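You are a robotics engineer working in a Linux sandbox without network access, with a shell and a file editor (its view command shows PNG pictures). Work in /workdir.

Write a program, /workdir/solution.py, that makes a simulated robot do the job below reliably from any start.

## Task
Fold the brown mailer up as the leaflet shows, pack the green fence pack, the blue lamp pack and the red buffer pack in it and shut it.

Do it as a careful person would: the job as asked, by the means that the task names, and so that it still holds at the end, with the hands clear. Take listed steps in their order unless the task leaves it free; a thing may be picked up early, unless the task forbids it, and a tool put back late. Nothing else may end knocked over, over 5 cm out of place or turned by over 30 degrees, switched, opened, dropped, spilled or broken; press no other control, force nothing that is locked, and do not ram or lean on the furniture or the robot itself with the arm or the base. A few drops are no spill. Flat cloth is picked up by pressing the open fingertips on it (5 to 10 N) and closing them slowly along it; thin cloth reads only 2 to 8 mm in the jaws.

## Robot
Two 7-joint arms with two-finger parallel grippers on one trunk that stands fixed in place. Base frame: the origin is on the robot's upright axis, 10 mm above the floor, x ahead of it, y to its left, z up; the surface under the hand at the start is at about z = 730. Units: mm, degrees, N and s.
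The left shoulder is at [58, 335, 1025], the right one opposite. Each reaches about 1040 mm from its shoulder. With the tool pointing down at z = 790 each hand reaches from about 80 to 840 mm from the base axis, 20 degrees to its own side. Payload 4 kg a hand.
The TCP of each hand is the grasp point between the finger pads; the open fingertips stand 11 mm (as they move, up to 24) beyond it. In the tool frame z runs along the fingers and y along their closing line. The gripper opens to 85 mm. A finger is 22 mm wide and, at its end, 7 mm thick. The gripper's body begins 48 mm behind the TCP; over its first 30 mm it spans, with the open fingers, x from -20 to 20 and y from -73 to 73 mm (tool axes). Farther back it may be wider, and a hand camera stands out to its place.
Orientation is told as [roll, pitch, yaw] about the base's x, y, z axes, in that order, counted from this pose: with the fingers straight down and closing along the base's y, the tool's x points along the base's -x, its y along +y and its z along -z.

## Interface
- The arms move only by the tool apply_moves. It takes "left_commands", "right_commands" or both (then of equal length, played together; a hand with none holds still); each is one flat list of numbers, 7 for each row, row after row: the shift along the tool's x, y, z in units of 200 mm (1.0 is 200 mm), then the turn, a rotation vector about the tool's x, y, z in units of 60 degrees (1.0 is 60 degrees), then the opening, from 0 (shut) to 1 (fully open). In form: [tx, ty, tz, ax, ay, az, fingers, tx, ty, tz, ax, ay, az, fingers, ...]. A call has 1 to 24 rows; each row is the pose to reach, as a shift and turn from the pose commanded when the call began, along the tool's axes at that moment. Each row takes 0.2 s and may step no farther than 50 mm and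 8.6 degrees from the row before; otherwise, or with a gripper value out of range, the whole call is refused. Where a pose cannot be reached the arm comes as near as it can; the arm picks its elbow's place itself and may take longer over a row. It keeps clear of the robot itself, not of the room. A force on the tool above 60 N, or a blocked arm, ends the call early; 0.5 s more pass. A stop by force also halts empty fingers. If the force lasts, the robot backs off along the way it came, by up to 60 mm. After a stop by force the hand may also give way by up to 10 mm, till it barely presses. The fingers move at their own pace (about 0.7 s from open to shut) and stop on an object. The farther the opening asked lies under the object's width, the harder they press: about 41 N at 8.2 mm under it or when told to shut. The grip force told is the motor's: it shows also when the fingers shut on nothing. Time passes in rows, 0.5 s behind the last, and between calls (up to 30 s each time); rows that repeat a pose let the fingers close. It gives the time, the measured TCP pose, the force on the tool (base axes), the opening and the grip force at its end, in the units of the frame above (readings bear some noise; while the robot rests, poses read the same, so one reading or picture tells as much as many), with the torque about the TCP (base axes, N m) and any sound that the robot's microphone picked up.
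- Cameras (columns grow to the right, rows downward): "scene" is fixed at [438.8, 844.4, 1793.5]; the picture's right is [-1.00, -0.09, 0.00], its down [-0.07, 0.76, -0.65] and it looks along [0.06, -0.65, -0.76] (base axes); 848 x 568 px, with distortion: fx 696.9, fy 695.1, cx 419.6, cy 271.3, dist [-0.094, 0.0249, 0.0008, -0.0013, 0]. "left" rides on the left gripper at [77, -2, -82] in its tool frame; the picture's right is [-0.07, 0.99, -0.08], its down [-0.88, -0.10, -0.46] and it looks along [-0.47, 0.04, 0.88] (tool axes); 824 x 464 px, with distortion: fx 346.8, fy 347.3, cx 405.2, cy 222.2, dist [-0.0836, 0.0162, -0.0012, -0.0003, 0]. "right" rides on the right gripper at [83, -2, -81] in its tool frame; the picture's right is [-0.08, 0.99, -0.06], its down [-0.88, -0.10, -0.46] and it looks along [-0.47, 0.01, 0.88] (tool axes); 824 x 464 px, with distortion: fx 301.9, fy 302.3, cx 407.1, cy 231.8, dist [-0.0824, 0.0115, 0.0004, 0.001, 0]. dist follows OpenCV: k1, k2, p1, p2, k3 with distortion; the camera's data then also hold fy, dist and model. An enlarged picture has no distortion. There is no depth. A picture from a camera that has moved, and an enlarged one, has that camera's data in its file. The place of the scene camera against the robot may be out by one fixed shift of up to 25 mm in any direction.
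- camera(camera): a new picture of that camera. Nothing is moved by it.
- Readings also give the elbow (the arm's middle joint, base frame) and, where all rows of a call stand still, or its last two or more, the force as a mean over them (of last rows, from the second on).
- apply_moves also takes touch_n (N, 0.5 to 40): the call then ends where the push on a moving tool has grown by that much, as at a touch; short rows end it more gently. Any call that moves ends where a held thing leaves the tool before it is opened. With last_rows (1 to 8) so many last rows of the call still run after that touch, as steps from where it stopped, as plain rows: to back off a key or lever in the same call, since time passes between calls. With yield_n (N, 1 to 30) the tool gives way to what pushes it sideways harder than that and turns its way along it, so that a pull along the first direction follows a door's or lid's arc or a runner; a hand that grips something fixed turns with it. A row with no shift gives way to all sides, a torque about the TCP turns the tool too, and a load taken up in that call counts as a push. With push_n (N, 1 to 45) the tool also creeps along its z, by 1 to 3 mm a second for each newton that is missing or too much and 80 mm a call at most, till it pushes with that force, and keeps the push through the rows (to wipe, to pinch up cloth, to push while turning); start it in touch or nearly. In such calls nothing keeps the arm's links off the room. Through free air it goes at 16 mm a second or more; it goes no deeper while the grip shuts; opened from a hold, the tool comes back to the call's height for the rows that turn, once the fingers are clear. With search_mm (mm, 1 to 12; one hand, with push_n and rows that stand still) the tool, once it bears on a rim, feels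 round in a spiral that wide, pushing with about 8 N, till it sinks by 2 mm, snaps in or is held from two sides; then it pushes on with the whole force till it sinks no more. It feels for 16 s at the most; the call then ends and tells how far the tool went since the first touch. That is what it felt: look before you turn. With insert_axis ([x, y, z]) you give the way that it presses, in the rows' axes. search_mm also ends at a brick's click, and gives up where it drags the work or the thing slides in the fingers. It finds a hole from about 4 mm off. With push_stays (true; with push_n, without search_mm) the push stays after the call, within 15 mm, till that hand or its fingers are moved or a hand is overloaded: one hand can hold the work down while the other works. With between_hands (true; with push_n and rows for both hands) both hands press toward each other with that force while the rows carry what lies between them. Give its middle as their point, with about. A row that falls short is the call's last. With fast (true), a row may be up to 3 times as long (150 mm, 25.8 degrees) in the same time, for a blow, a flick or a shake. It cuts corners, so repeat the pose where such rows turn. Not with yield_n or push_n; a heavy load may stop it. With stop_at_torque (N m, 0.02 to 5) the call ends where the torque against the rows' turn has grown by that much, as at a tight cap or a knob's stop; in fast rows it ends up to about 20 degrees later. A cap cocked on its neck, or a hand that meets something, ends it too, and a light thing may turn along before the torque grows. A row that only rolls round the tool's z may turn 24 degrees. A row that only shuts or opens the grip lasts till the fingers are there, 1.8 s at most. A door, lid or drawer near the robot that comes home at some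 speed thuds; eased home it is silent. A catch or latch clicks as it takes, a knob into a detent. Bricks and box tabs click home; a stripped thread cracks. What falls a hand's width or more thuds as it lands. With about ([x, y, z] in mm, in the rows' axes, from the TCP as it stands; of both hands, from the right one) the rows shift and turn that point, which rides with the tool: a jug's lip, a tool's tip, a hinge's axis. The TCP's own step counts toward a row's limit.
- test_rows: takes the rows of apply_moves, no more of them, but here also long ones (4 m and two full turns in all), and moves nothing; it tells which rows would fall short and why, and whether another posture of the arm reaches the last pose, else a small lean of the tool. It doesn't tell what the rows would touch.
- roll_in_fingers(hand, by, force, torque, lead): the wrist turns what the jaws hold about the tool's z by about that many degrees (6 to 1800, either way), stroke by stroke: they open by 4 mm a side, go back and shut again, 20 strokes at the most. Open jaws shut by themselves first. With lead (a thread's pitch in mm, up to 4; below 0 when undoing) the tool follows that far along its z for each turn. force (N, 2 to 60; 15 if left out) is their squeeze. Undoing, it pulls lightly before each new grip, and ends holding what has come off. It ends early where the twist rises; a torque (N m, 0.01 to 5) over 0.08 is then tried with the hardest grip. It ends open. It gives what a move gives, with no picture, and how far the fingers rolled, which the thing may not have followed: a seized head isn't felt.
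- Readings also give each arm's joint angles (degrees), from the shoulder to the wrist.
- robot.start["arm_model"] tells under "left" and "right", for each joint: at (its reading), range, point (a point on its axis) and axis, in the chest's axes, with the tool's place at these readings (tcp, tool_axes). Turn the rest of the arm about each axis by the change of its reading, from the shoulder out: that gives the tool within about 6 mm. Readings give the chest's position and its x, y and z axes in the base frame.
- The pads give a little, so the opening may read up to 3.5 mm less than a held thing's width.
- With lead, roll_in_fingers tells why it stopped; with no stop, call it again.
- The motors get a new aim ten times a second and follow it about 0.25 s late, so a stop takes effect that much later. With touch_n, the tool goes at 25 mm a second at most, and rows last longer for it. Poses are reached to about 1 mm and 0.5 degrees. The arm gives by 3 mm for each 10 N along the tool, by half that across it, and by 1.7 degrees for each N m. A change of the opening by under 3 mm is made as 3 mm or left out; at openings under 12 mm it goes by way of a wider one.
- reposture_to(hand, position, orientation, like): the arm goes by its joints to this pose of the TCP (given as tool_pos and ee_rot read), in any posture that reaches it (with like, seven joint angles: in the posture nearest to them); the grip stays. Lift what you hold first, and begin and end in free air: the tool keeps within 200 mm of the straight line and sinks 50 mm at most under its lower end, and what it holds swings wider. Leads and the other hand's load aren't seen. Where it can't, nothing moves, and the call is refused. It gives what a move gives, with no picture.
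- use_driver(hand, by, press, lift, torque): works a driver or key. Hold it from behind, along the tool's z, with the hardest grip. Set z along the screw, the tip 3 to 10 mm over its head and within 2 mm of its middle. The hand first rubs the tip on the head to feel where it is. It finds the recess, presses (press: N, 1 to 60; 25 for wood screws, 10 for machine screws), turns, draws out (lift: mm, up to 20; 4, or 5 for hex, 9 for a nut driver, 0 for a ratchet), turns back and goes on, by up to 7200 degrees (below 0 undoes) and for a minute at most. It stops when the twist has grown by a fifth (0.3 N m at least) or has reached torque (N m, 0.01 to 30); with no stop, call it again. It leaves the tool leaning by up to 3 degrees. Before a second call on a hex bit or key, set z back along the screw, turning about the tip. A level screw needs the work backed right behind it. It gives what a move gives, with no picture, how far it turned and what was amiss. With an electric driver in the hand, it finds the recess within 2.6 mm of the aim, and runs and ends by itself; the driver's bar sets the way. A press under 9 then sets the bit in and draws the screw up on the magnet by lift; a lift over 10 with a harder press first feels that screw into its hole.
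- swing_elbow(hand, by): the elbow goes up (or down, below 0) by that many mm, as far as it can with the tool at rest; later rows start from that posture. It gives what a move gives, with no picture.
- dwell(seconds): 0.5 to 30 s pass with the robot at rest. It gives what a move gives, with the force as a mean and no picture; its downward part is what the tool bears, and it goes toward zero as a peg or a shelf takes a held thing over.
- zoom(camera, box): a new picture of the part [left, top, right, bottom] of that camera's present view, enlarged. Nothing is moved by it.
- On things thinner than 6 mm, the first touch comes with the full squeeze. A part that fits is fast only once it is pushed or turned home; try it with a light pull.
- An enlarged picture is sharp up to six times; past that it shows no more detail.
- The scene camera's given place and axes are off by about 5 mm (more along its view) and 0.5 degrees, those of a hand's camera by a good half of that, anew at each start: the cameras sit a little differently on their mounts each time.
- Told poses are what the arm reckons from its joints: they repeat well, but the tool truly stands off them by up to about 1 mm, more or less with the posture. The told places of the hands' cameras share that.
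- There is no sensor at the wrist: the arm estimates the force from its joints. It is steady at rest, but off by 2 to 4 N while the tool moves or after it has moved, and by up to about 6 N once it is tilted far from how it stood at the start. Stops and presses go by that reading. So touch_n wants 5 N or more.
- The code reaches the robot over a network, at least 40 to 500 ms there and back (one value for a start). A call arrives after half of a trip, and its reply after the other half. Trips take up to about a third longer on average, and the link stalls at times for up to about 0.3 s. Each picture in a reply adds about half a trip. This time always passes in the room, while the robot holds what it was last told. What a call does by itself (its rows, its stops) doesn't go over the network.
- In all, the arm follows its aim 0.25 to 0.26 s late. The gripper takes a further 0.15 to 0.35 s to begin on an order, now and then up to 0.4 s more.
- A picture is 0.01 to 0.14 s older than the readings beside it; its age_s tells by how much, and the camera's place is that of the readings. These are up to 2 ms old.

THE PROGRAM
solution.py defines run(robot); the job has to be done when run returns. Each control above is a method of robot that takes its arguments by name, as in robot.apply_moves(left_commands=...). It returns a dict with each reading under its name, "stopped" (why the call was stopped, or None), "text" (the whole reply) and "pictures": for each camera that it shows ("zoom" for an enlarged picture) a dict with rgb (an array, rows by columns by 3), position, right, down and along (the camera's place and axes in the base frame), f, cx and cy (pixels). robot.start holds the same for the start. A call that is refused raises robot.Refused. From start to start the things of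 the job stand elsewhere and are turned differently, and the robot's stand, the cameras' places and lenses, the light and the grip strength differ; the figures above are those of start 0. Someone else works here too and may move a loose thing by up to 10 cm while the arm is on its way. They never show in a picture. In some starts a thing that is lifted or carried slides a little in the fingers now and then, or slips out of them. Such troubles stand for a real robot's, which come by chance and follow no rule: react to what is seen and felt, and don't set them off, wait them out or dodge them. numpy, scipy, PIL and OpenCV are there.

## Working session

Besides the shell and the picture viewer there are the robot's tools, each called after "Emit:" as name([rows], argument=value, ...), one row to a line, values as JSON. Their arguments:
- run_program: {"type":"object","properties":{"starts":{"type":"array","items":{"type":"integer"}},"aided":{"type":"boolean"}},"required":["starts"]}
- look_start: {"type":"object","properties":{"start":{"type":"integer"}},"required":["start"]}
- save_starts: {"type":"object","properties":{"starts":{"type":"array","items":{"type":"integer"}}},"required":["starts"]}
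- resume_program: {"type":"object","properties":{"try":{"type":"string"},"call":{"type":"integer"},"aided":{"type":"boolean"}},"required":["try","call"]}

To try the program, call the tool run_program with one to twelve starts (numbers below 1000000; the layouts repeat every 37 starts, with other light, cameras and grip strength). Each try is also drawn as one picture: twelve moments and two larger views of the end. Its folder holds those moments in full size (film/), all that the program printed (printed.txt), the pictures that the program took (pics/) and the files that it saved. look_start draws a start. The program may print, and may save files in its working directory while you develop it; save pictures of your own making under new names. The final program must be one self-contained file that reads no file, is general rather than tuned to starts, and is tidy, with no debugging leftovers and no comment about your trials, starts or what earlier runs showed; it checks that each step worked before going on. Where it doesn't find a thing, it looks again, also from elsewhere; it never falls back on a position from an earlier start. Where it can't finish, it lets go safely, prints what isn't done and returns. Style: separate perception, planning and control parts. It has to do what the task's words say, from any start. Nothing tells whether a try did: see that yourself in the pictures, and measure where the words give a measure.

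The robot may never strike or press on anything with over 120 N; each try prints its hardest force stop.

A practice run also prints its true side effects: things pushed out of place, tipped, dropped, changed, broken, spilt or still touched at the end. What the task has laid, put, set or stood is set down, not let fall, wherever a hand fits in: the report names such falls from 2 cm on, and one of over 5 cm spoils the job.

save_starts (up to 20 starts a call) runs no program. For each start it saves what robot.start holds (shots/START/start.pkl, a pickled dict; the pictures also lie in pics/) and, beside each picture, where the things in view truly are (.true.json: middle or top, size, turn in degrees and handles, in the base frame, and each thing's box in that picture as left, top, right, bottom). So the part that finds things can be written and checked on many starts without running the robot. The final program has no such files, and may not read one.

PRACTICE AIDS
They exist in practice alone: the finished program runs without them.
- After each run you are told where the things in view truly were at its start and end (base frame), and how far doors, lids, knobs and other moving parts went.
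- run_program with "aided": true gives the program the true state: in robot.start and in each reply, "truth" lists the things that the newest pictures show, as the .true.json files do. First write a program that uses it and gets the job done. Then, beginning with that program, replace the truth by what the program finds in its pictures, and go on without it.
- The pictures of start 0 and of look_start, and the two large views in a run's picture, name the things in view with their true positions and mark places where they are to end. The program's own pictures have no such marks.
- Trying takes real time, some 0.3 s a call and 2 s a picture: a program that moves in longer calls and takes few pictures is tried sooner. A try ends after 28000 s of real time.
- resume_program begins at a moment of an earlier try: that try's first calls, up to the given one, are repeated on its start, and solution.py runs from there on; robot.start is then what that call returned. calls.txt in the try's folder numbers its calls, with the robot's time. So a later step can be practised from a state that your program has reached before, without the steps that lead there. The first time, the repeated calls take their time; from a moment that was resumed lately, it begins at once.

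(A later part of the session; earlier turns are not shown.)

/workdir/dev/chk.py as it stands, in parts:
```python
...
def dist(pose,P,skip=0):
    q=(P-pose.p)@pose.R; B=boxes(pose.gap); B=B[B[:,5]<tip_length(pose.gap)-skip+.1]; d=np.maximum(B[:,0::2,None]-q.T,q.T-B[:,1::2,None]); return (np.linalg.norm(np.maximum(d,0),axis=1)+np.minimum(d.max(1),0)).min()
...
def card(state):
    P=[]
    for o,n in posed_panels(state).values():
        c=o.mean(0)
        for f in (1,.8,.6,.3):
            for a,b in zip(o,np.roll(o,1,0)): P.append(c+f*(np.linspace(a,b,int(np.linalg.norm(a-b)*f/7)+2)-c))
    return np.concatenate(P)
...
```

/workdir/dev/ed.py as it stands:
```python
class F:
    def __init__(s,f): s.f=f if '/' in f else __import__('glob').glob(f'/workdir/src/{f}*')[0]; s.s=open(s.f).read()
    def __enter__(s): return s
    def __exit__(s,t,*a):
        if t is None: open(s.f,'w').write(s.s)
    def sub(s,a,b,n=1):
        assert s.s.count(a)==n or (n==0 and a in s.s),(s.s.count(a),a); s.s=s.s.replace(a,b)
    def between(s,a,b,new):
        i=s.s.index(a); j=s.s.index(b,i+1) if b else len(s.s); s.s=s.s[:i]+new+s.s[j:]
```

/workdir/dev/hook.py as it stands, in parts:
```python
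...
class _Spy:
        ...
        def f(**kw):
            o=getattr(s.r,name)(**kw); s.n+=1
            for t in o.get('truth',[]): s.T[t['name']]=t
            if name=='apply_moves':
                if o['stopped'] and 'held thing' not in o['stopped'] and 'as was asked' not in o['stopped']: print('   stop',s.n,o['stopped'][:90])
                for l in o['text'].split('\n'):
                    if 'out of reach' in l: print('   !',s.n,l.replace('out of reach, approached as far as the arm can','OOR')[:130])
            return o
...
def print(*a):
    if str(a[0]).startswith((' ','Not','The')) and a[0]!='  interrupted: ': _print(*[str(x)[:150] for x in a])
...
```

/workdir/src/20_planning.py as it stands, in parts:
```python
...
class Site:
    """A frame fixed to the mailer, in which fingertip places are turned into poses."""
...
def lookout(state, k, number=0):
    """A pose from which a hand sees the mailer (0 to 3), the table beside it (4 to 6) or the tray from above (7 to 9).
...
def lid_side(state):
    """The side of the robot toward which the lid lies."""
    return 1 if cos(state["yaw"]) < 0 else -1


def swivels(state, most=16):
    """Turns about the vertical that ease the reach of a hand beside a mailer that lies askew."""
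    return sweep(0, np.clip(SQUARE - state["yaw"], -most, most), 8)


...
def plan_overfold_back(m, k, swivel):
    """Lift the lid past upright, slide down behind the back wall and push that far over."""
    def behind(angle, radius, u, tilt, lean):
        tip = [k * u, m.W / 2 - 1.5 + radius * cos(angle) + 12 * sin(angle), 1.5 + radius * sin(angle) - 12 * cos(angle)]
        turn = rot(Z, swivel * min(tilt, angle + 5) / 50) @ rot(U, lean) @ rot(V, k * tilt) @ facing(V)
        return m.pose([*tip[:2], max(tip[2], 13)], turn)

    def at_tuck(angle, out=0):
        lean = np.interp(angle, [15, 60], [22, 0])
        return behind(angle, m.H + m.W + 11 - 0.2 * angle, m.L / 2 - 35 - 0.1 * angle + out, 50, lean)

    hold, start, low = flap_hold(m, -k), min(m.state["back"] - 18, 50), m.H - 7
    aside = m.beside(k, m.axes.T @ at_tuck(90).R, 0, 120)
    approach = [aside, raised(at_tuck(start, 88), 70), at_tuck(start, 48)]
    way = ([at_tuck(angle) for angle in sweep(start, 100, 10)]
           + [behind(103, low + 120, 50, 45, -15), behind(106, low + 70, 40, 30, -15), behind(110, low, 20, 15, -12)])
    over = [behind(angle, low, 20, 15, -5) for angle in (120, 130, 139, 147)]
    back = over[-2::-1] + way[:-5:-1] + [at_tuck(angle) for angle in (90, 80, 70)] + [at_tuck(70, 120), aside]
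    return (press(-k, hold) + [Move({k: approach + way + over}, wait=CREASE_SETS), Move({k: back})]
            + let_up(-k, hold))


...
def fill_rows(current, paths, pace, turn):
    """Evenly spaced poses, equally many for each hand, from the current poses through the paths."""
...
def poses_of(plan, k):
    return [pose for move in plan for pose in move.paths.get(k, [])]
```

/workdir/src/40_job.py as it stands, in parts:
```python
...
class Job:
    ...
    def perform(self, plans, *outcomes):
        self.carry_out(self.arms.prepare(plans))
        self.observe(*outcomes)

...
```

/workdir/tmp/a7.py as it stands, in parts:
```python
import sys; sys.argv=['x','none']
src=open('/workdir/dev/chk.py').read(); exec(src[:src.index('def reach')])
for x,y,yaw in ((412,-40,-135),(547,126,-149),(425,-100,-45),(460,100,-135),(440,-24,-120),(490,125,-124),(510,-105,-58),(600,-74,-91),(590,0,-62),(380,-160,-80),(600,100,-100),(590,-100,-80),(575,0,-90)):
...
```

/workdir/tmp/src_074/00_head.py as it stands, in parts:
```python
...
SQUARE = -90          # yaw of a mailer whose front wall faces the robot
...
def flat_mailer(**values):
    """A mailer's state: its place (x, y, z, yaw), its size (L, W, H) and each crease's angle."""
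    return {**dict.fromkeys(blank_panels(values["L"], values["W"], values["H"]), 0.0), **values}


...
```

```bash
cd /workdir && sed -n 1,105p src/20_planning.py; cat src/40_job.py
```

```text
# ======================================================================================
# Planning
# ======================================================================================

# One stretch of a plan.  paths: the poses that the hands go through together, by side.  pace: the
# longest step of a row.  wait: seconds to stay at the end.  holds: (side, least, most), the opening
# that a hand must then read.  touch: the force that ends it early.  anchors: whether the rest of the
# plan is shifted by as much as the hand ends off its last pose.  insists: whether the hand is urged
# on till it really is at the height of its last pose.
Move = namedtuple("Move", "paths pace wait holds touch anchors insists", defaults=(45, 0, None, None, False, False))

CREASE_SETS = 10      # seconds for which a fold is held, so that it springs back less
STANDS = 82           # a side wall whose tabs are loose springs back to well under this
PACK_GRIP = 5         # height of the fingertips over the underside of a pack that they hold
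ON_WALL = 4           # a pack whose middle lies farther than this outside a side wall is down on the table
TUCKED = 66           # a lid stays farther shut than this only with its tuck flap behind the front wall


def facing(camera, fingers=-Z):
    """Tool axes with the fingers along one direction and the hand camera toward another."""
    z = unit(fingers)
    x = unit(camera - z * (camera @ z))
    return np.stack([x, np.cross(z, x), z], 1)


def inward(k, tilt):
    """A hand that points in from its own side, tilt off the vertical, with its jaws along v."""
    return rot(V, k * tilt) @ facing(-k * U)


def sweep(start, end, step):
    return np.linspace(start, end, int(np.ceil(abs(end - start) / step)) + 1)


class Site:
    """A frame fixed to the mailer, in which fingertip places are turned into poses."""

    def __init__(self, state, origin=None, axes=None):
        self.state, self.L, self.W, self.H = state, state["L"], state["W"], state["H"]
        self.origin = np.array([state["x"], state["y"], state["z"]]) if origin is None else origin
        self.axes = rot(Z, state["yaw"]) if axes is None else axes

    def changed(self, **values):
        return Site({**self.state, **values})

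    def turned(self, turn, about, lift=0.0):
        return Site(self.state, self.world(about - turn @ about) + lift * Z, self.axes @ turn)

    def world(self, points):
        return self.origin + np.asarray(points, float) @ self.axes.T

    def local(self, points):
        return (points - self.origin) @ self.axes

    def pose(self, tip, turn, gap=0.0, push=np.zeros(3)):
        axes = self.axes @ turn
        return Pose(self.world(tip) - axes[:, 2] * tip_length(gap), axes, gap, self.axes @ push)

    def square(self):
        """The same place with the axes of a mailer that squarely faces the robot."""
        return Site(self.state, self.origin, rot(Z, SQUARE))

    def beside(self, k, turn, gap=0.0, v=-40):
        """A place outside the standing lid's reach, where a hand is free to turn."""
        return self.pose(self.local(self.square().world([k * (self.L / 2 + 125), v, 215])), turn, gap)


def backed(pose, distance, gap=None):
    """The pose drawn back along its fingers, bearing on nothing."""
    return Pose(pose.p - distance * pose.R[:, 2], pose.R, pose.gap if gap is None else gap)


def raised(pose, height, gap=None):
    """The pose lifted, bearing on nothing."""
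    return Pose(pose.p + height * Z, pose.R, pose.gap if gap is None else gap)


def lookout(state, k, number=0):
    """A pose from which a hand sees the mailer (0 to 3), the table beside it (4 to 6) or the tray from above (7 to 9).

    Each step begins and ends at number 0.
    """
    camera, turn = [([k * 260, 10, 370], inward(k, 60)),
                    ([k * 230, -90, 400], rot(U, 15) @ inward(k, 50)),
                    ([k * 150, 130, 330], rot(U, 5) @ facing(V)),
                    ([k * 130, 40, 290], inward(k, 35)),
                    ([k * 370, -20, 380], inward(k, 28)),
                    ([k * 300, 50, 430], inward(k, 35)),
                    ([k * 460, -40, 400], inward(k, 35)),
                    ([k * 160, -35, 300], inward(k, 20)),
                    ([k * 50, -35, 300], inward(k, 20)),
                    ([k * -50, -35, 300], inward(k, 15))][number]
    square = Site(state).square()
    return Pose(square.world(camera) - square.axes @ turn @ CAMERA, square.axes @ turn, OPEN)


def lid_side(state):
    """The side of the robot toward which the lid lies."""
    return 1 if cos(state["yaw"]) < 0 else -1


def swivels(state, most=16):
    """Turns about the vertical that ease the reach of a hand beside a mailer that lies askew."""
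    return sweep(0, np.clip(SQUARE - state["yaw"], -most, most), 8)


# ======================================================================================
# The job
# ======================================================================================

TRIES = 4


class Job:
    """Goes through the leaflet's steps; after each one it looks at the mailer, and repeats what did not work."""

    def __init__(self, robot):
        self.arms = Arms(robot)
        self.state = flat_mailer(x=480, y=0, z=738, yaw=SQUARE, L=212, W=129, H=73)
        self.table = None        # where the blank lay at first, and so where there is sure to be table
        self.locked, self.packed = [], []
        self.carriers, self.sizes = {}, {}   # by colour: the hand that last went for a pack, and the pack's size

    def steps(self):
        """Each step's name, what it does at an attempt, and the test that it is done."""
        def folded(least, *keys):
            return lambda: all(self.state[key] >= least for key in keys)

        yield "find the mailer", self.survey, lambda: self.table is not None
        yield "fold the front wall up", self.fold_front, folded(74, "front")
        yield "lift the back wall", self.raise_back, folded(22, "back")
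        yield "fold the back wall up", self.fold_back, folded(74, "back")
        yield "square the mailer up", self.square_up, None
        for k, side in HAND.items():
            yield f"fold the {side} ears in", partial(self.fold_ears, k), folded(70, *ear_keys(k))
        for k, side in HAND.items():
            yield f"lift the {side} wall", partial(self.raise_side, k), folded(28, f"{side} outer")
        yield "square the mailer up", self.square_up, None
        yield "lock one side wall", self.lock_side, lambda: len(self.locked) >= 1
        yield "lock the other side wall", self.lock_side, lambda: len(self.locked) == 2
        for colour in PACK_COLOURS:
            yield f"put the {colour} pack in", partial(self.put_in, colour), lambda c=colour: c in self.packed
        yield "fold the tuck flap", self.fold_tuck, folded(45, "tuck")
        for k, side in HAND.items():
            yield f"fold the {side} wing", partial(self.fold_wing, k), folded(84, f"{side} wing")
        yield "shut the lid", self.shut, folded(86, "lid")

    def look_from(self, number, hands=SIDES):
        self.arms.go_to({k: lookout(self.state, k, number) for k in hands})
        return [self.arms.view(k) for k in hands]

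    def observe(self, *outcomes):
        """Bring the mailer's state up to date, looking again from elsewhere while the pictures do not bear it out."""
        for numbers in ([0], [1, 0], [5, 0]):
            views = [view for number in numbers for view in self.look_from(number)]
            self.state = track(self.state, outcomes, views)
            if support(self.state, views) > 0.7:
                return views
        raise Trouble("the mailer does not look as it should")

    def carry_out(self, plan, widest=OPEN):
        """Play a plan; gives whether it ran to its end.  If not, the hands back off, opened no wider than told."""
        try:
            self.arms.play(plan)
        except Trouble as trouble:
            print(f"  interrupted: {trouble}")
            self.arms.withdraw(widest)
            return False
        return True

    def perform(self, plans, *outcomes):
        self.carry_out(self.arms.prepare(plans))
        self.observe(*outcomes)

    def survey(self, attempt):
        for k in SIDES:
            pose = lookout(self.state, k)
            self.arms.take_posture(k, pose, self.arms.models[k].best_posture([pose])[0])
        found = find_blank(self.state, self.look_from([0, 1, 5, 6][attempt]))
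        if found:
            self.state = found
            views = [view for number in (1, 2, 3, 0) for view in self.look_from(number)]
            self.state = measure_blank(found, views)
            if support(self.state, views) > 0.7:
                self.table = footprint(self.state)

    def fold_front(self, attempt):
        k = -lid_side(self.state)
        self.perform([plan_front(Site(self.state), hand, attempt) for hand in (k, -k)], {"front": 82})

    def raise_back(self, attempt):
        k = lid_side(self.state)
        plans = [plan_raise_back(Site(self.state), hand, swivel, attempt)
                 for swivel in (0, -15, 12, -30, 22, 32) for hand in (k, -k)]
        self.perform(plans, {"back": 45, "lid": 1, "left wing": 1, "right wing": 1})

    def fold_back(self, attempt):
        k = lid_side(self.state)
        plans = [plan_overfold_back(Site(self.state), k, swivel) for swivel in swivels(self.state, 32)]
        self.perform(plans + [plan_overfold_back(Site(self.state), -k, 0)], {"back": 81, "lid": 3})

    def square_up(self, attempt):
        can_be_taken = self.state["back"] > 60 and self.state["lid"] < 25
        if can_be_taken and handier_place(self.state, self.table, np.zeros((0, 2))):
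            things = np.concatenate([clutter(view, self.state) for view in self.look_from(4)])
            self.observe()
            goal, k = handier_place(self.state, self.table, things), -lid_side(self.state)
            if goal:
                self.perform([plan_slide(Site(self.state), hand, Site(goal)) for hand in (k, -k)],
                             {key: goal[key] for key in PLACE})

    def fold_ears(self, k, attempt):
        plans = [plan_ears(Site(self.state), k, swivel) for swivel in swivels(self.state)]
        self.perform(plans, dict.fromkeys(ear_keys(k), 88))

    def raise_side(self, k, attempt):
        plans = [plan_raise_side(Site(self.state), k, swivel) for swivel in swivels(self.state)]
        self.perform(plans, {f"{HAND[k]} outer": 42})

    def lock_side(self, attempt):
        # A wing that leans forward would catch the rising wall once the back wall is upright, so its side comes first.
        k = max(set(SIDES) - set(self.locked), key=lambda k: self.state[f"{HAND[k]} wing"] + self.state[f"{HAND[k]} inner"])
        for wall in WALLS:
            if self.state[wall] < 78:
                self.perform([plan_straighten(Site(self.state), -k, wall)], {wall: 82})
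        locked, sprung = dict.fromkeys(side_keys(k), 90), dict(zip(side_keys(k), (50, 40, 60)))
        self.perform([plan_lock_side(Site(self.state), k)], {"front": 89, "back": 88, **locked},
                     {**sprung, **dict.fromkeys(ear_keys(-k) * (not self.locked), 88)})
        if "click" in self.arms.heard and self.state[f"{HAND[k]} outer"] > STANDS:
            self.state.update(locked)
            self.locked.append(k)

    def locate(self, colour):
        """A pack on the table, and the hand on whose side it lies."""
        for number in (4, 5, 6, 1, 2):
            pack = find_pack(self.look_from(number), colour, self.state, 0.75)
            if pack:
                return (1 if pack.y < self.state["y"] else -1), pack
        raise Trouble(f"the {colour} pack is nowhere to be seen")

    def approach(self, k, colour, pack, height):
        """Bring a hand over a pack and follow it if it has been moved meanwhile."""
        for _ in range(3):
            self.arms.follow({k: [over_pack(Site(self.state), k, pack, height)]})
            close = find_pack([self.arms.view(k)], colour, self.state, 0.45)
            if not close:
                break
            if np.hypot(close.x - pack.x, close.y - pack.y) < 10 and abs(sin(close.yaw - pack.yaw)) < 0.15:
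                return close if close.width > pack.width - 4 else pack
            pack = close
        raise Trouble(f"the {colour} pack is no longer where it was")

    def reach_for(self, colour, attempt):
        """Find a pack on the table and bring the hand on its side over it."""
        k, pack = self.locate(colour)
        self.arms.prepare([plan_pack(Site(self.state), k, pack, len(self.packed))])
        pack = self.approach(k, colour, pack, 115 + 30 * attempt)
        self.carriers[colour], self.sizes[colour] = k, pack[5:]
        return pack

    def stranded(self, colour):
        """Where a pack lies that has slipped from the hand in, on or next to the tray; None if it is not there."""
        k = self.carriers[colour]
        views = [view for number in (9, 8, 7) for view in self.look_from(number, [k])]
        self.observe()
        pack = find_fallen_pack(views, colour, self.sizes[colour], self.state)
        if not pack or beyond_wall(Site(self.state), pack) > self.state["H"] + 20:
            return None
        self.arms.go_to({k: lookout(self.state, k, 7)})
        return pack

    def put_in(self, colour, attempt):
        """Set a pack down in the tray; if it slips from the hand on the way, take it up again where it lands."""
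        pack = (colour in self.carriers and self.stranded(colour)) or self.reach_for(colour, attempt)
        k, below = self.carriers[colour], len(self.packed)
        for again in range(3):
            set_down = self.carry_out(plan_pack(Site(self.state), k, pack, below), widest=pack.width + 3)
            pack = None if set_down else self.stranded(colour)
            if pack and (again or not below) and flat_in_tray(Site(self.state), pack):
                self.perform([plan_centre(Site(self.state), pack)])
                pack = self.stranded(colour)
            if not pack:
                break
        from_above = self.look_from(8, [k])
        self.observe()
        if lies_in_tray(Site(self.state), pack) if pack else in_tray(colour, self.state, from_above, below):
            self.packed.append(colour)

    def fold_tuck(self, attempt):
        self.perform([plan_tuck(Site(self.state), k) for k in SIDES], {"lid": 0, "tuck": 60})

    def fold_wing(self, k, attempt):
        self.perform([plan_wing(Site(self.state), k)], {f"{HAND[k]} wing": 92})

    def shut(self, attempt):
        if 15 < self.state["lid"] < TUCKED:
            self.fold_tuck(attempt)
        self.perform([plan_shut(Site(self.state), k, attempt) for k in SIDES], {"lid": 90, "tuck": 90}, {"lid": 55, "tuck": 55})


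def run(robot):
    job = Job(robot)
    steps = list(job.steps())
    for number, (name, act, done) in enumerate(steps):
        print(name)
        for attempt in range(TRIES):
            try:
                if attempt:
                    job.square_up(attempt)
                act(attempt)
            except (Trouble, ValueError, cv2.error) as trouble:   # the last two: a picture that nothing can be fitted to
                print(f"  interrupted: {trouble}")
            if done is None or done():
                break
        else:
            print("Not done: " + ", ".join(step[0] for step in steps[number:]))
            return
    print("The mailer is folded, packed and shut.")
```

```bash
cd /workdir && cat src/30_control.py; sed -n '1,/^def reach/p' dev/chk.py
```

```text
# ======================================================================================
# Control
# ======================================================================================

UPRIGHT = np.diag([-1.0, 1.0, -1.0])   # tool axes at zero roll, pitch and yaw
LET_GO = "held thing left"             # also told when bare fingertips merely lift off a surface


class Trouble(Exception):
    """A step cannot go on as planned."""


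class Arms:
    """Plays plans on the robot and keeps track of what each hand was last told."""

    def __init__(self, robot):
        self.robot, self.reply, self.heard = robot, robot.start, ""
        self.models = {k: ArmModel(robot.start, k) for k in SIDES}
        self.aims = {k: self.pose(k) for k in SIDES}
        self.casts, self.grasped_at, self.working = {}, {}, SIDES[0]

    def reading(self, k, name):
        return np.array(self.reply[f"{HAND[k]}_{name}"], float)

    def pose(self, k):
        axes = Rotation.from_euler("xyz", self.reading(k, "ee_rot"), degrees=True).as_matrix() @ UPRIGHT
        return Pose(self.reading(k, "tool_pos"), axes, float(np.clip(self.reading(k, "width"), 0, OPEN)))

    def call(self, control, **arguments):
        try:
            self.reply = getattr(self.robot, control)(**arguments)
        except self.robot.Refused as refusal:
            raise Trouble(f"the robot refused: {refusal}") from None
        self.heard += str(self.reply.get("heard") or "")

    def view(self, k):
        picture = self.robot.camera(camera=HAND[k])["pictures"][HAND[k]]
        if k not in self.casts:
            self.casts[k] = colour_cast(picture["rgb"])
        return View(HAND[k], picture, self.casts[k], self.pose(k))

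    def send(self, rows, **options):
        """One call of rows; gives why it was stopped, if it was."""
        for k, poses in rows.items():
            aim = self.aims[k]
            options[f"{HAND[k]}_commands"] = [float(number) for pose in poses for number in (
                *(pose.p - aim.p) @ aim.R / 200, *turn_of(aim.R.T @ pose.R) / 60, np.clip(pose.gap / OPEN, 0, 1))]
        self.call("apply_moves", **options)
        self.aims.update({k: poses[-1] for k, poses in rows.items()})
        wanted, stopped = dict(self.aims), self.reply["stopped"]
        short = [k for k in rows if f"{HAND[k]} hand out of reach" in self.reply["text"]]
        for k in SIDES if stopped else short:
            self.aims[k] = self.pose(k)._replace(gap=wanted[k].gap)
        for k in short:
            if np.linalg.norm(wanted[k].p - self.aims[k].p) > 25 or np.abs(wanted[k].R - self.aims[k].R).max() > 0.15:
                raise Trouble(f"the {HAND[k]} hand fell short")
        if stopped and len(rows) == 1 and (LET_GO in stopped or "touch_n" in options):
            # A stop leaves both arms slack where they are, so the idle one has to take up its hold again.
            for k in set(SIDES) - set(rows):
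                if np.linalg.norm(wanted[k].p - self.aims[k].p) > 2:
                    self.follow({k: [wanted[k]]})
        return stopped

    def follow(self, paths, pace=45, touch=None):
        """Move through the poses; gives whether a touch ended that early."""
        rows, first = fill_rows(self.aims, paths, pace, 8), 0
        for _ in range(40):
            part = {k: poses[first:first + 24] for k, poses in rows.items()}
            if not all(part.values()):
                return False
            stopped = self.send(part, **({"touch_n": touch} if touch else {}))
            if not stopped:
                first += 24
            elif LET_GO in stopped:
                first += int(re.search(r"row (\d+)|$", stopped).group(1) or 1) - 1
            elif touch:
                return True
            else:
                raise Trouble(stopped)
        raise Trouble("the arms keep stopping")

    def play(self, plan):
        shifts, tightened = {k: np.zeros(3) for k in SIDES}, {}
        self.heard, self.grasped_at = "", {}
        for move in plan:
            joints = {k: self.reading(k, "joint angles") for k in SIDES}
            paths = {k: [Pose(pose.p + shifts[k] + self.models[k].give(joints[k], pose.push), pose.R,
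                              tightened.get((k, pose.gap), pose.gap)) for pose in path] for k, path in move.paths.items()}
            self.working = next(iter(paths))
            touched = self.follow(paths, move.pace, move.touch)
            if move.anchors:
                shifts.update({k: self.pose(k).p - path[-1].p for k, path in move.paths.items()})
            elif touched:
                raise Trouble("something is in the way")
            for k in paths if move.insists else ():
                self.insist(k, paths[k][-1])
            if move.holds:
                k = move.holds[0]
                tightened[k, move.paths.get(k, [self.aims[k]])[-1].gap] = self.tighten(*move.holds)
            if move.wait:
                self.call("dwell", seconds=move.wait)

    def insist(self, k, pose):
        """Urge a hand down bit by bit till it is as low as the pose, then take the strain off."""
        for _ in range(14):
            if self.pose(k).p[2] > pose.p[2] + 1:
                self.follow({k: [raised(self.aims[k], -1.2)]})
        self.follow({k: [pose]})

    def holds(self, k, least, most, force=4):
        return least <= self.reading(k, "width") <= most and self.reading(k, "grip_force") > force

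    def tighten(self, k, least, most):
        """Close the jaws bit by bit till they hold something this wide; gives the opening that this takes."""
        while not self.holds(k, least, most, force=14):
            if self.aims[k].gap < least:
                raise Trouble(f"the {HAND[k]} hand does not hold what it should")
            self.follow({k: [raised(self.aims[k], 0, self.aims[k].gap - 3.1)]})
        self.grasped_at.setdefault(k, self.aims[k])
        return self.aims[k].gap

    def take_posture(self, k, pose, joints):
        orientation = Rotation.from_matrix(pose.R @ UPRIGHT).as_euler("xyz", degrees=True)
        self.call("reposture_to", hand=HAND[k], position=pose.p.tolist(), orientation=orientation.tolist(), like=joints.tolist())
        self.aims[k] = pose._replace(gap=self.aims[k].gap)

    def prepare(self, plans):
        """Pick the first plan that both arms can follow with ease, else the easiest, and pose the arms for it."""
        options = []
        for plan in plans:
            postures = {k: self.models[k].best_posture([self.aims[k]] + poses_of(plan, k) + [self.aims[k]]) for k in SIDES}
            options.append((min(margin for _, margin in postures.values()), plan, postures))
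            if options[-1][0] >= 8:
                break
        _, plan, postures = max(options, key=lambda option: option[0])
        for k, (joints, _) in postures.items():
            if np.abs(joints - self.reading(k, "joint angles")).max() > 6:
                self.take_posture(k, self.aims[k], joints)
        return plan

    def go_to(self, poses):
        """Move through free air: straight if the arms can, else by their joints."""
        try:
            self.follow({k: [pose] for k, pose in poses.items()})
        except Trouble:
            for k, pose in poses.items():
                self.take_posture(k, pose, self.models[k].best_posture([pose])[0])
            self.follow({k: [pose] for k, pose in poses.items()})

    def withdraw(self, widest):
        """Put back what is carried, loosen the grips and draw the hands back along their fingers, the holding one last."""
        for k in (self.working, -self.working):
            with suppress(Trouble):
                if k in self.grasped_at and self.holds(k, 30, OPEN):
                    here, there = self.aims[k], self.grasped_at[k]._replace(gap=self.aims[k].gap)
                    self.follow({k: [raised(here, 40), raised(there, here.p[2] + 40 - there.p[2])]}, pace=20)
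                    self.follow({k: [raised(there, -10)]}, pace=4, touch=6)
                loose = raised(self.pose(k), 0, min(self.pose(k).gap + 12 * self.holds(k, 1, OPEN), widest))
                self.follow({k: [loose] * 4 + [backed(loose, 70), raised(backed(loose, 70), 30)]}, pace=15)
"""offline reach and clearance check of all plans"""
import sys; sys.path.insert(0,'/workdir/dev')
from p import *
from lib0 import START
ARM={k:ArmModel(START,k) for k in SIDES}
def boxes(g):
    t=tip_length(g); w=61+g*13/85; B=[]
    for s in SIDES:
        for x,y0,y1,z0,z1 in ((11,g/2,g/2+7,0,6.5),(11,g/2,g/2+12.5,6.5,40),(14,g/2+4,g/2+31.5,46,60),(17,g/2+4,(g/2+31.5+w)/2,60,76)):
            B.append((-x,x,min(s*y0,s*y1),max(s*y0,s*y1),t-z1,t-z0))
    B+=[(-19.5,19.5,-w,w,-85,-58),(-19.5,19.5,-40,40,-100,-48),(-34,34,-34,34,-150,-90),(-42,42,-42,42,-320,-150),(-52,-29,-20,20,-119,-83),(65,97,-22,22,-114,-82),(30,70,-15,15,-150,-105)]
    return np.array(B)
def cloud(g):
    P=[]
    for b in boxes(g):
        a=[np.linspace(b[i],b[i+1],max(2,int((b[i+1]-b[i])/9)+2)) for i in (0,2,4)]; G=np.stack(np.meshgrid(*a,indexing='ij'),-1); m=np.ones(G.shape[:3],bool); m[1:-1,1:-1,1:-1]=False; P.append(G[m])
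    return np.concatenate(P)
cloud=lru_cache(None)(cloud)
def dist(pose,P,skip=0):
    q=(P-pose.p)@pose.R; B=boxes(pose.gap); B=B[B[:,5]<tip_length(pose.gap)-skip+.1]; d=np.maximum(B[:,0::2,None]-q.T,q.T-B[:,1::2,None]); return (np.linalg.norm(np.maximum(d,0),axis=1)+np.minimum(d.max(1),0)).min()
def pts(pose): return cloud(round(pose.gap))@pose.R.T+pose.p
def card(state):
    P=[]
    for o,n in posed_panels(state).values():
        c=o.mean(0)
        for f in (1,.8,.6,.3):
            for a,b in zip(o,np.roll(o,1,0)): P.append(c+f*(np.linspace(a,b,int(np.linalg.norm(a-b)*f/7)+2)-c))
    return np.concatenate(P)
def steps(s,norm):
    k=lid_side(s)*(1 if norm>0 else -1); m=Site(s)
    yield 'front',s,plan_front(m,-k,0),(s:={**s,'front':83})
    yield 'braise',s,plan_raise_back(Site(s),k,0,0),(s:={**s,'back':45})
    yield 'bover',s,plan_overfold_back(Site(s),k,0),(s:={**s,'back':82})
    g={**s,'yaw':-90,'x':np.clip(s['x'],470,520)}
    yield 'slide',s,plan_slide(Site(s),-k,Site(g)),(s:=g)
    for k in SIDES: yield 'ears',s,plan_ears(Site(s),k,0),(s:={**s,HAND[k]+' front ear':88,HAND[k]+' back ear':88})
    for k in SIDES: yield 'sraise',s,plan_raise_side(Site(s),k,0),(s:={**s,HAND[k]+' outer':44})
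    if norm<0: return
    s={**s,'back':72}
    yield 'str',s,plan_straighten(Site(s),1,'back'),(s:={**s,'back':81})
    for k in SIDES: yield 'lock',s,plan_lock_side(Site(s),k),(s:={**s,HAND[k]+' outer':90,HAND[k]+' top':90,HAND[k]+' inner':90,'front':90,'back':88})
    yield 'tuck',s,plan_tuck(Site(s),-1),(s:={**s,'tuck':62})
    for k in SIDES: yield 'wing',s,plan_wing(Site(s),k),(s:={**s,HAND[k]+' wing':92})
    yield 'shut',s,plan_shut(Site(s),1,0),(s:={**s,'lid':90})
def why(arm,q,plan,k,first,last):
    cur=first; worst=(99,)
    for i,mv in enumerate(plan+[Move({k:[last]})]):
        if k not in mv.paths: continue
        rows=fill_rows({k:cur},{k:mv.paths[k]},60,15)[k]; cur=rows[-1]
        for j,p in enumerate(rows):
            q,miss,el=arm.solve(q,p,3); m=[*np.minimum(q-arm.limits[:,0],arm.limits[:,1]-q),26-10*miss,(-k*el[1]-80)/5,(el[2]-950)/8]
            worst=min(worst,(min(m),'1234567mez'[int(np.argmin(m))],i,j,len(rows)))
    return '%.0f q%s m%d:%d/%d'%worst
def reach(x,y,yaw,D=(212,130,74),norm=15):
```

```bash
cd /workdir && cat > tmp/a8.py <<'E'
import sys; sys.argv=['x','none']
src=open('/workdir/dev/chk.py').read(); exec(src[:src.index('def reach')])
for x,y,yaw in ((412,-40,-135),(547,126,-149),(425,-100,-50),(500,0,-90),(500,0,-110)):
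  for back in (25,45,60):
    s=flat_mailer(x=x,y=y,z=738,yaw=yaw,L=222,W=132,H=79,front=82,back=back); k=lid_side(s)
    for sw in swivels(s,32)[[0,-1]]:
        p=plan_overfold_back(Site(s),k,sw); a=lookout(s,k)
        P=[a]+poses_of(p,k)+[a]; C0,C1=card(s),card({**s,'back':81})
        print(yaw,back,round(sw),'in',[round(min(dist(r,C0) for r in fill_rows({0:P[i]},{0:[P[i+1]]},15,8)[0])) for i in range(3)],'at',[round(dist(P[i],C0)) for i in range(4)],'out',[round(min(dist(r,C1) for r in fill_rows({0:P[i]},{0:[P[i+1]]},15,8)[0])) for i in (-3,-2)])
E
python3 tmp/a8.py
```

```text
-135 25 0 in [105, 40, 6] at [164, 105, 42, 6] out [55, 60]
-135 25 32 in [103, 40, 10] at [164, 103, 42, 10] out [58, 65]
-135 45 0 in [12, 10, 32] at [77, 12, 61, 32] out [55, 60]
-135 45 32 in [10, 7, 42] at [77, 10, 62, 42] out [58, 65]
-135 60 0 in [10, 35, 44] at [27, 37, 66, 44] out [55, 60]
-135 60 32 in [11, 37, 57] at [27, 38, 71, 59] out [58, 65]
-149 25 0 in [100, 30, 6] at [149, 100, 42, 6] out [54, 64]
-149 25 32 in [98, 27, 10] at [149, 98, 42, 10] out [56, 68]
-149 45 0 in [10, -6, 32] at [59, 10, 61, 32] out [54, 64]
-149 45 32 in [10, -4, 42] at [59, 10, 62, 42] out [56, 68]
-149 60 0 in [-2, 33, 44] at [13, 38, 66, 44] out [54, 64]
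-149 60 32 in [-2, 36, 57] at [13, 50, 71, 59] out [56, 68]
-50 25 0 in [110, 41, 6] at [170, 110, 42, 6] out [57, 62]
-50 25 -32 in [108, 41, 10] at [170, 108, 42, 10] out [59, 66]
-50 45 0 in [24, 25, 32] at [90, 24, 61, 32] out [57, 62]
-50 45 -32 in [19, 21, 42] at [90, 19, 62, 42] out [59, 66]
-50 60 0 in [21, 37, 44] at [43, 33, 66, 44] out [57, 62]
-50 60 -32 in [21, 40, 57] at [43, 36, 71, 59] out [59, 66]
-90 25 0 in [176, 34, 6] at [192, 176, 42, 6] out [52, 87]
-90 25 0 in [176, 34, 6] at [192, 176, 42, 6] out [52, 87]
-90 45 0 in [125, 50, 32] at [185, 125, 61, 32] out [52, 87]
-90 45 0 in [125, 50, 32] at [185, 125, 61, 32] out [52, 87]
-90 60 0 in [93, 59, 44] at [142, 93, 66, 44] out [52, 87]
-90 60 0 in [93, 59, 44] at [142, 93, 66, 44] out [52, 87]
-110 25 0 in [136, 39, 6] at [193, 136, 42, 6] out [61, 79]
-110 25 20 in [136, 39, 8] at [193, 136, 42, 8] out [62, 79]
-110 45 0 in [84, 56, 32] at [133, 84, 61, 32] out [61, 79]
-110 45 20 in [84, 58, 38] at [133, 84, 62, 38] out [62, 79]
-110 60 0 in [63, 65, 44] at [95, 64, 66, 44] out [61, 79]
-110 60 20 in [64, 67, 54] at [95, 66, 70, 54] out [62, 79]
```

```bash
cd /workdir && cat > tmp/e.py <<'E'
exec(open('/workdir/dev/ed.py').read())
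with F('20') as f:
    f.sub('''at_tuck(90).R, 0, 120)''','''at_tuck(90).R, 0, 120 - 1.5 * abs(m.state["yaw"] - SQUARE))''')
with F('40') as f:
    f.sub('''        plans = [plan_overfold_back(Site(self.state), k, swivel) for swivel in swivels(self.state, 32)]
        self.perform(plans + [plan_overfold_back(Site(self.state), -k, 0)], {"back": 81, "lid": 3})''','''        ways = [(k, swivel) for swivel in swivels(self.state, 32)] + [(-k, 0), (k, -k * 14), (-k, k * 14)]
        self.perform([plan_overfold_back(Site(self.state), *way) for way in ways], {"back": 81, "lid": 3})''')
E
python3 tmp/e.py; dev/mk >/dev/null; python3 tmp/a8.py | awk 'NR%2==0'; python3 tmp/a7.py
```

```text
-135 25 32 in [129, 38, 10] at [164, 129, 42, 10] out [58, 64]
-135 45 32 in [53, 44, 42] at [77, 53, 62, 42] out [58, 64]
-135 60 32 in [27, 43, 57] at [27, 30, 71, 59] out [58, 64]
-149 25 32 in [117, 38, 10] at [149, 117, 42, 10] out [56, 65]
-149 45 32 in [28, 20, 42] at [59, 28, 62, 42] out [56, 65]
-149 60 32 in [-2, 20, 57] at [13, 10, 71, 59] out [56, 65]
-50 25 -32 in [131, 38, 10] at [170, 131, 42, 10] out [59, 66]
-50 45 -32 in [64, 50, 42] at [90, 64, 62, 42] out [59, 66]
-50 60 -32 in [38, 49, 57] at [43, 39, 71, 59] out [59, 66]
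-90 25 0 in [176, 34, 6] at [192, 176, 42, 6] out [52, 87]
-90 45 0 in [125, 50, 32] at [185, 125, 61, 32] out [52, 87]
-90 60 0 in [93, 59, 44] at [142, 93, 66, 44] out [52, 87]
-110 25 20 in [144, 38, 8] at [193, 144, 42, 8] out [64, 77]
-110 45 20 in [87, 54, 38] at [133, 87, 62, 38] out [64, 77]
-110 60 20 in [62, 60, 54] at [95, 62, 70, 54] out [64, 77]
412 -40 -135: 0(-108 qm m3:6/16) 8(-73 qm m3:6/16) 16(-26 qm m3:6/17) 24(2 qm m3:6/16) 32(13 q4 m3:9/18) clear in 42 out 35
547 126 -149: 0(1 q4 m3:13/17) 8(-3 q5 m2:21/31) 16(-32 qm m2:8/30) 24(-32 qm m2:8/30) 32(8 qe m2:30/31) 0(-2646 qm m2:12/33) -14(3 q4 m3:15/19) 14(-2253 qm m2:12/34) clear in 27 out 18
425 -100 -45: 0(-7 q4 m3:14/17) -8(-4 q4 m3:13/16) -16(-16 qm m2:9/30) -24(-37 qm m3:6/17) -32(11 q4 m2:8/30) clear in 42 out 36
460 100 -135: 0(-8 q5 m2:21/31) 8(-0 qm m2:9/30) 16(-40 qm m3:7/16) 24(-22 qm m3:6/16) 32(16 qe m2:29/30) clear in 42 out 36
440 -24 -120: 0(-6 qm m3:6/15) 8(13 q4 m2:19/29) clear in 34 out 25
490 125 -124: 0(-27 qm m2:9/30) 8(-23 qm m3:6/15) 16(10 qm m3:6/15) clear in 37 out 29
510 -105 -58: 0(-45 qm m3:6/16) -8(-1 qm m3:6/15) -16(18 qm m3:6/15) clear in 37 out 29
600 -74 -91: 0(-275 qm m2:9/31) 1(-333 qm m2:9/30) 0(-263 qm m2:8/29) -14(21 qz m2:11/31) clear in 27 out 18
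590 0 -62: 0(22 qm m2:21/31) clear in 32 out 23
380 -160 -80: 0(4 qe m2:29/30) -5(12 qm m3:6/15) clear in 34 out 25
600 100 -100: 0(20 qm m3:6/15) clear in 32 out 23
590 -100 -80: 0(20 qm m3:6/15) clear in 32 out 23
575 0 -90: 0(15 q4 m2:9/30) clear in 32 out 23
```

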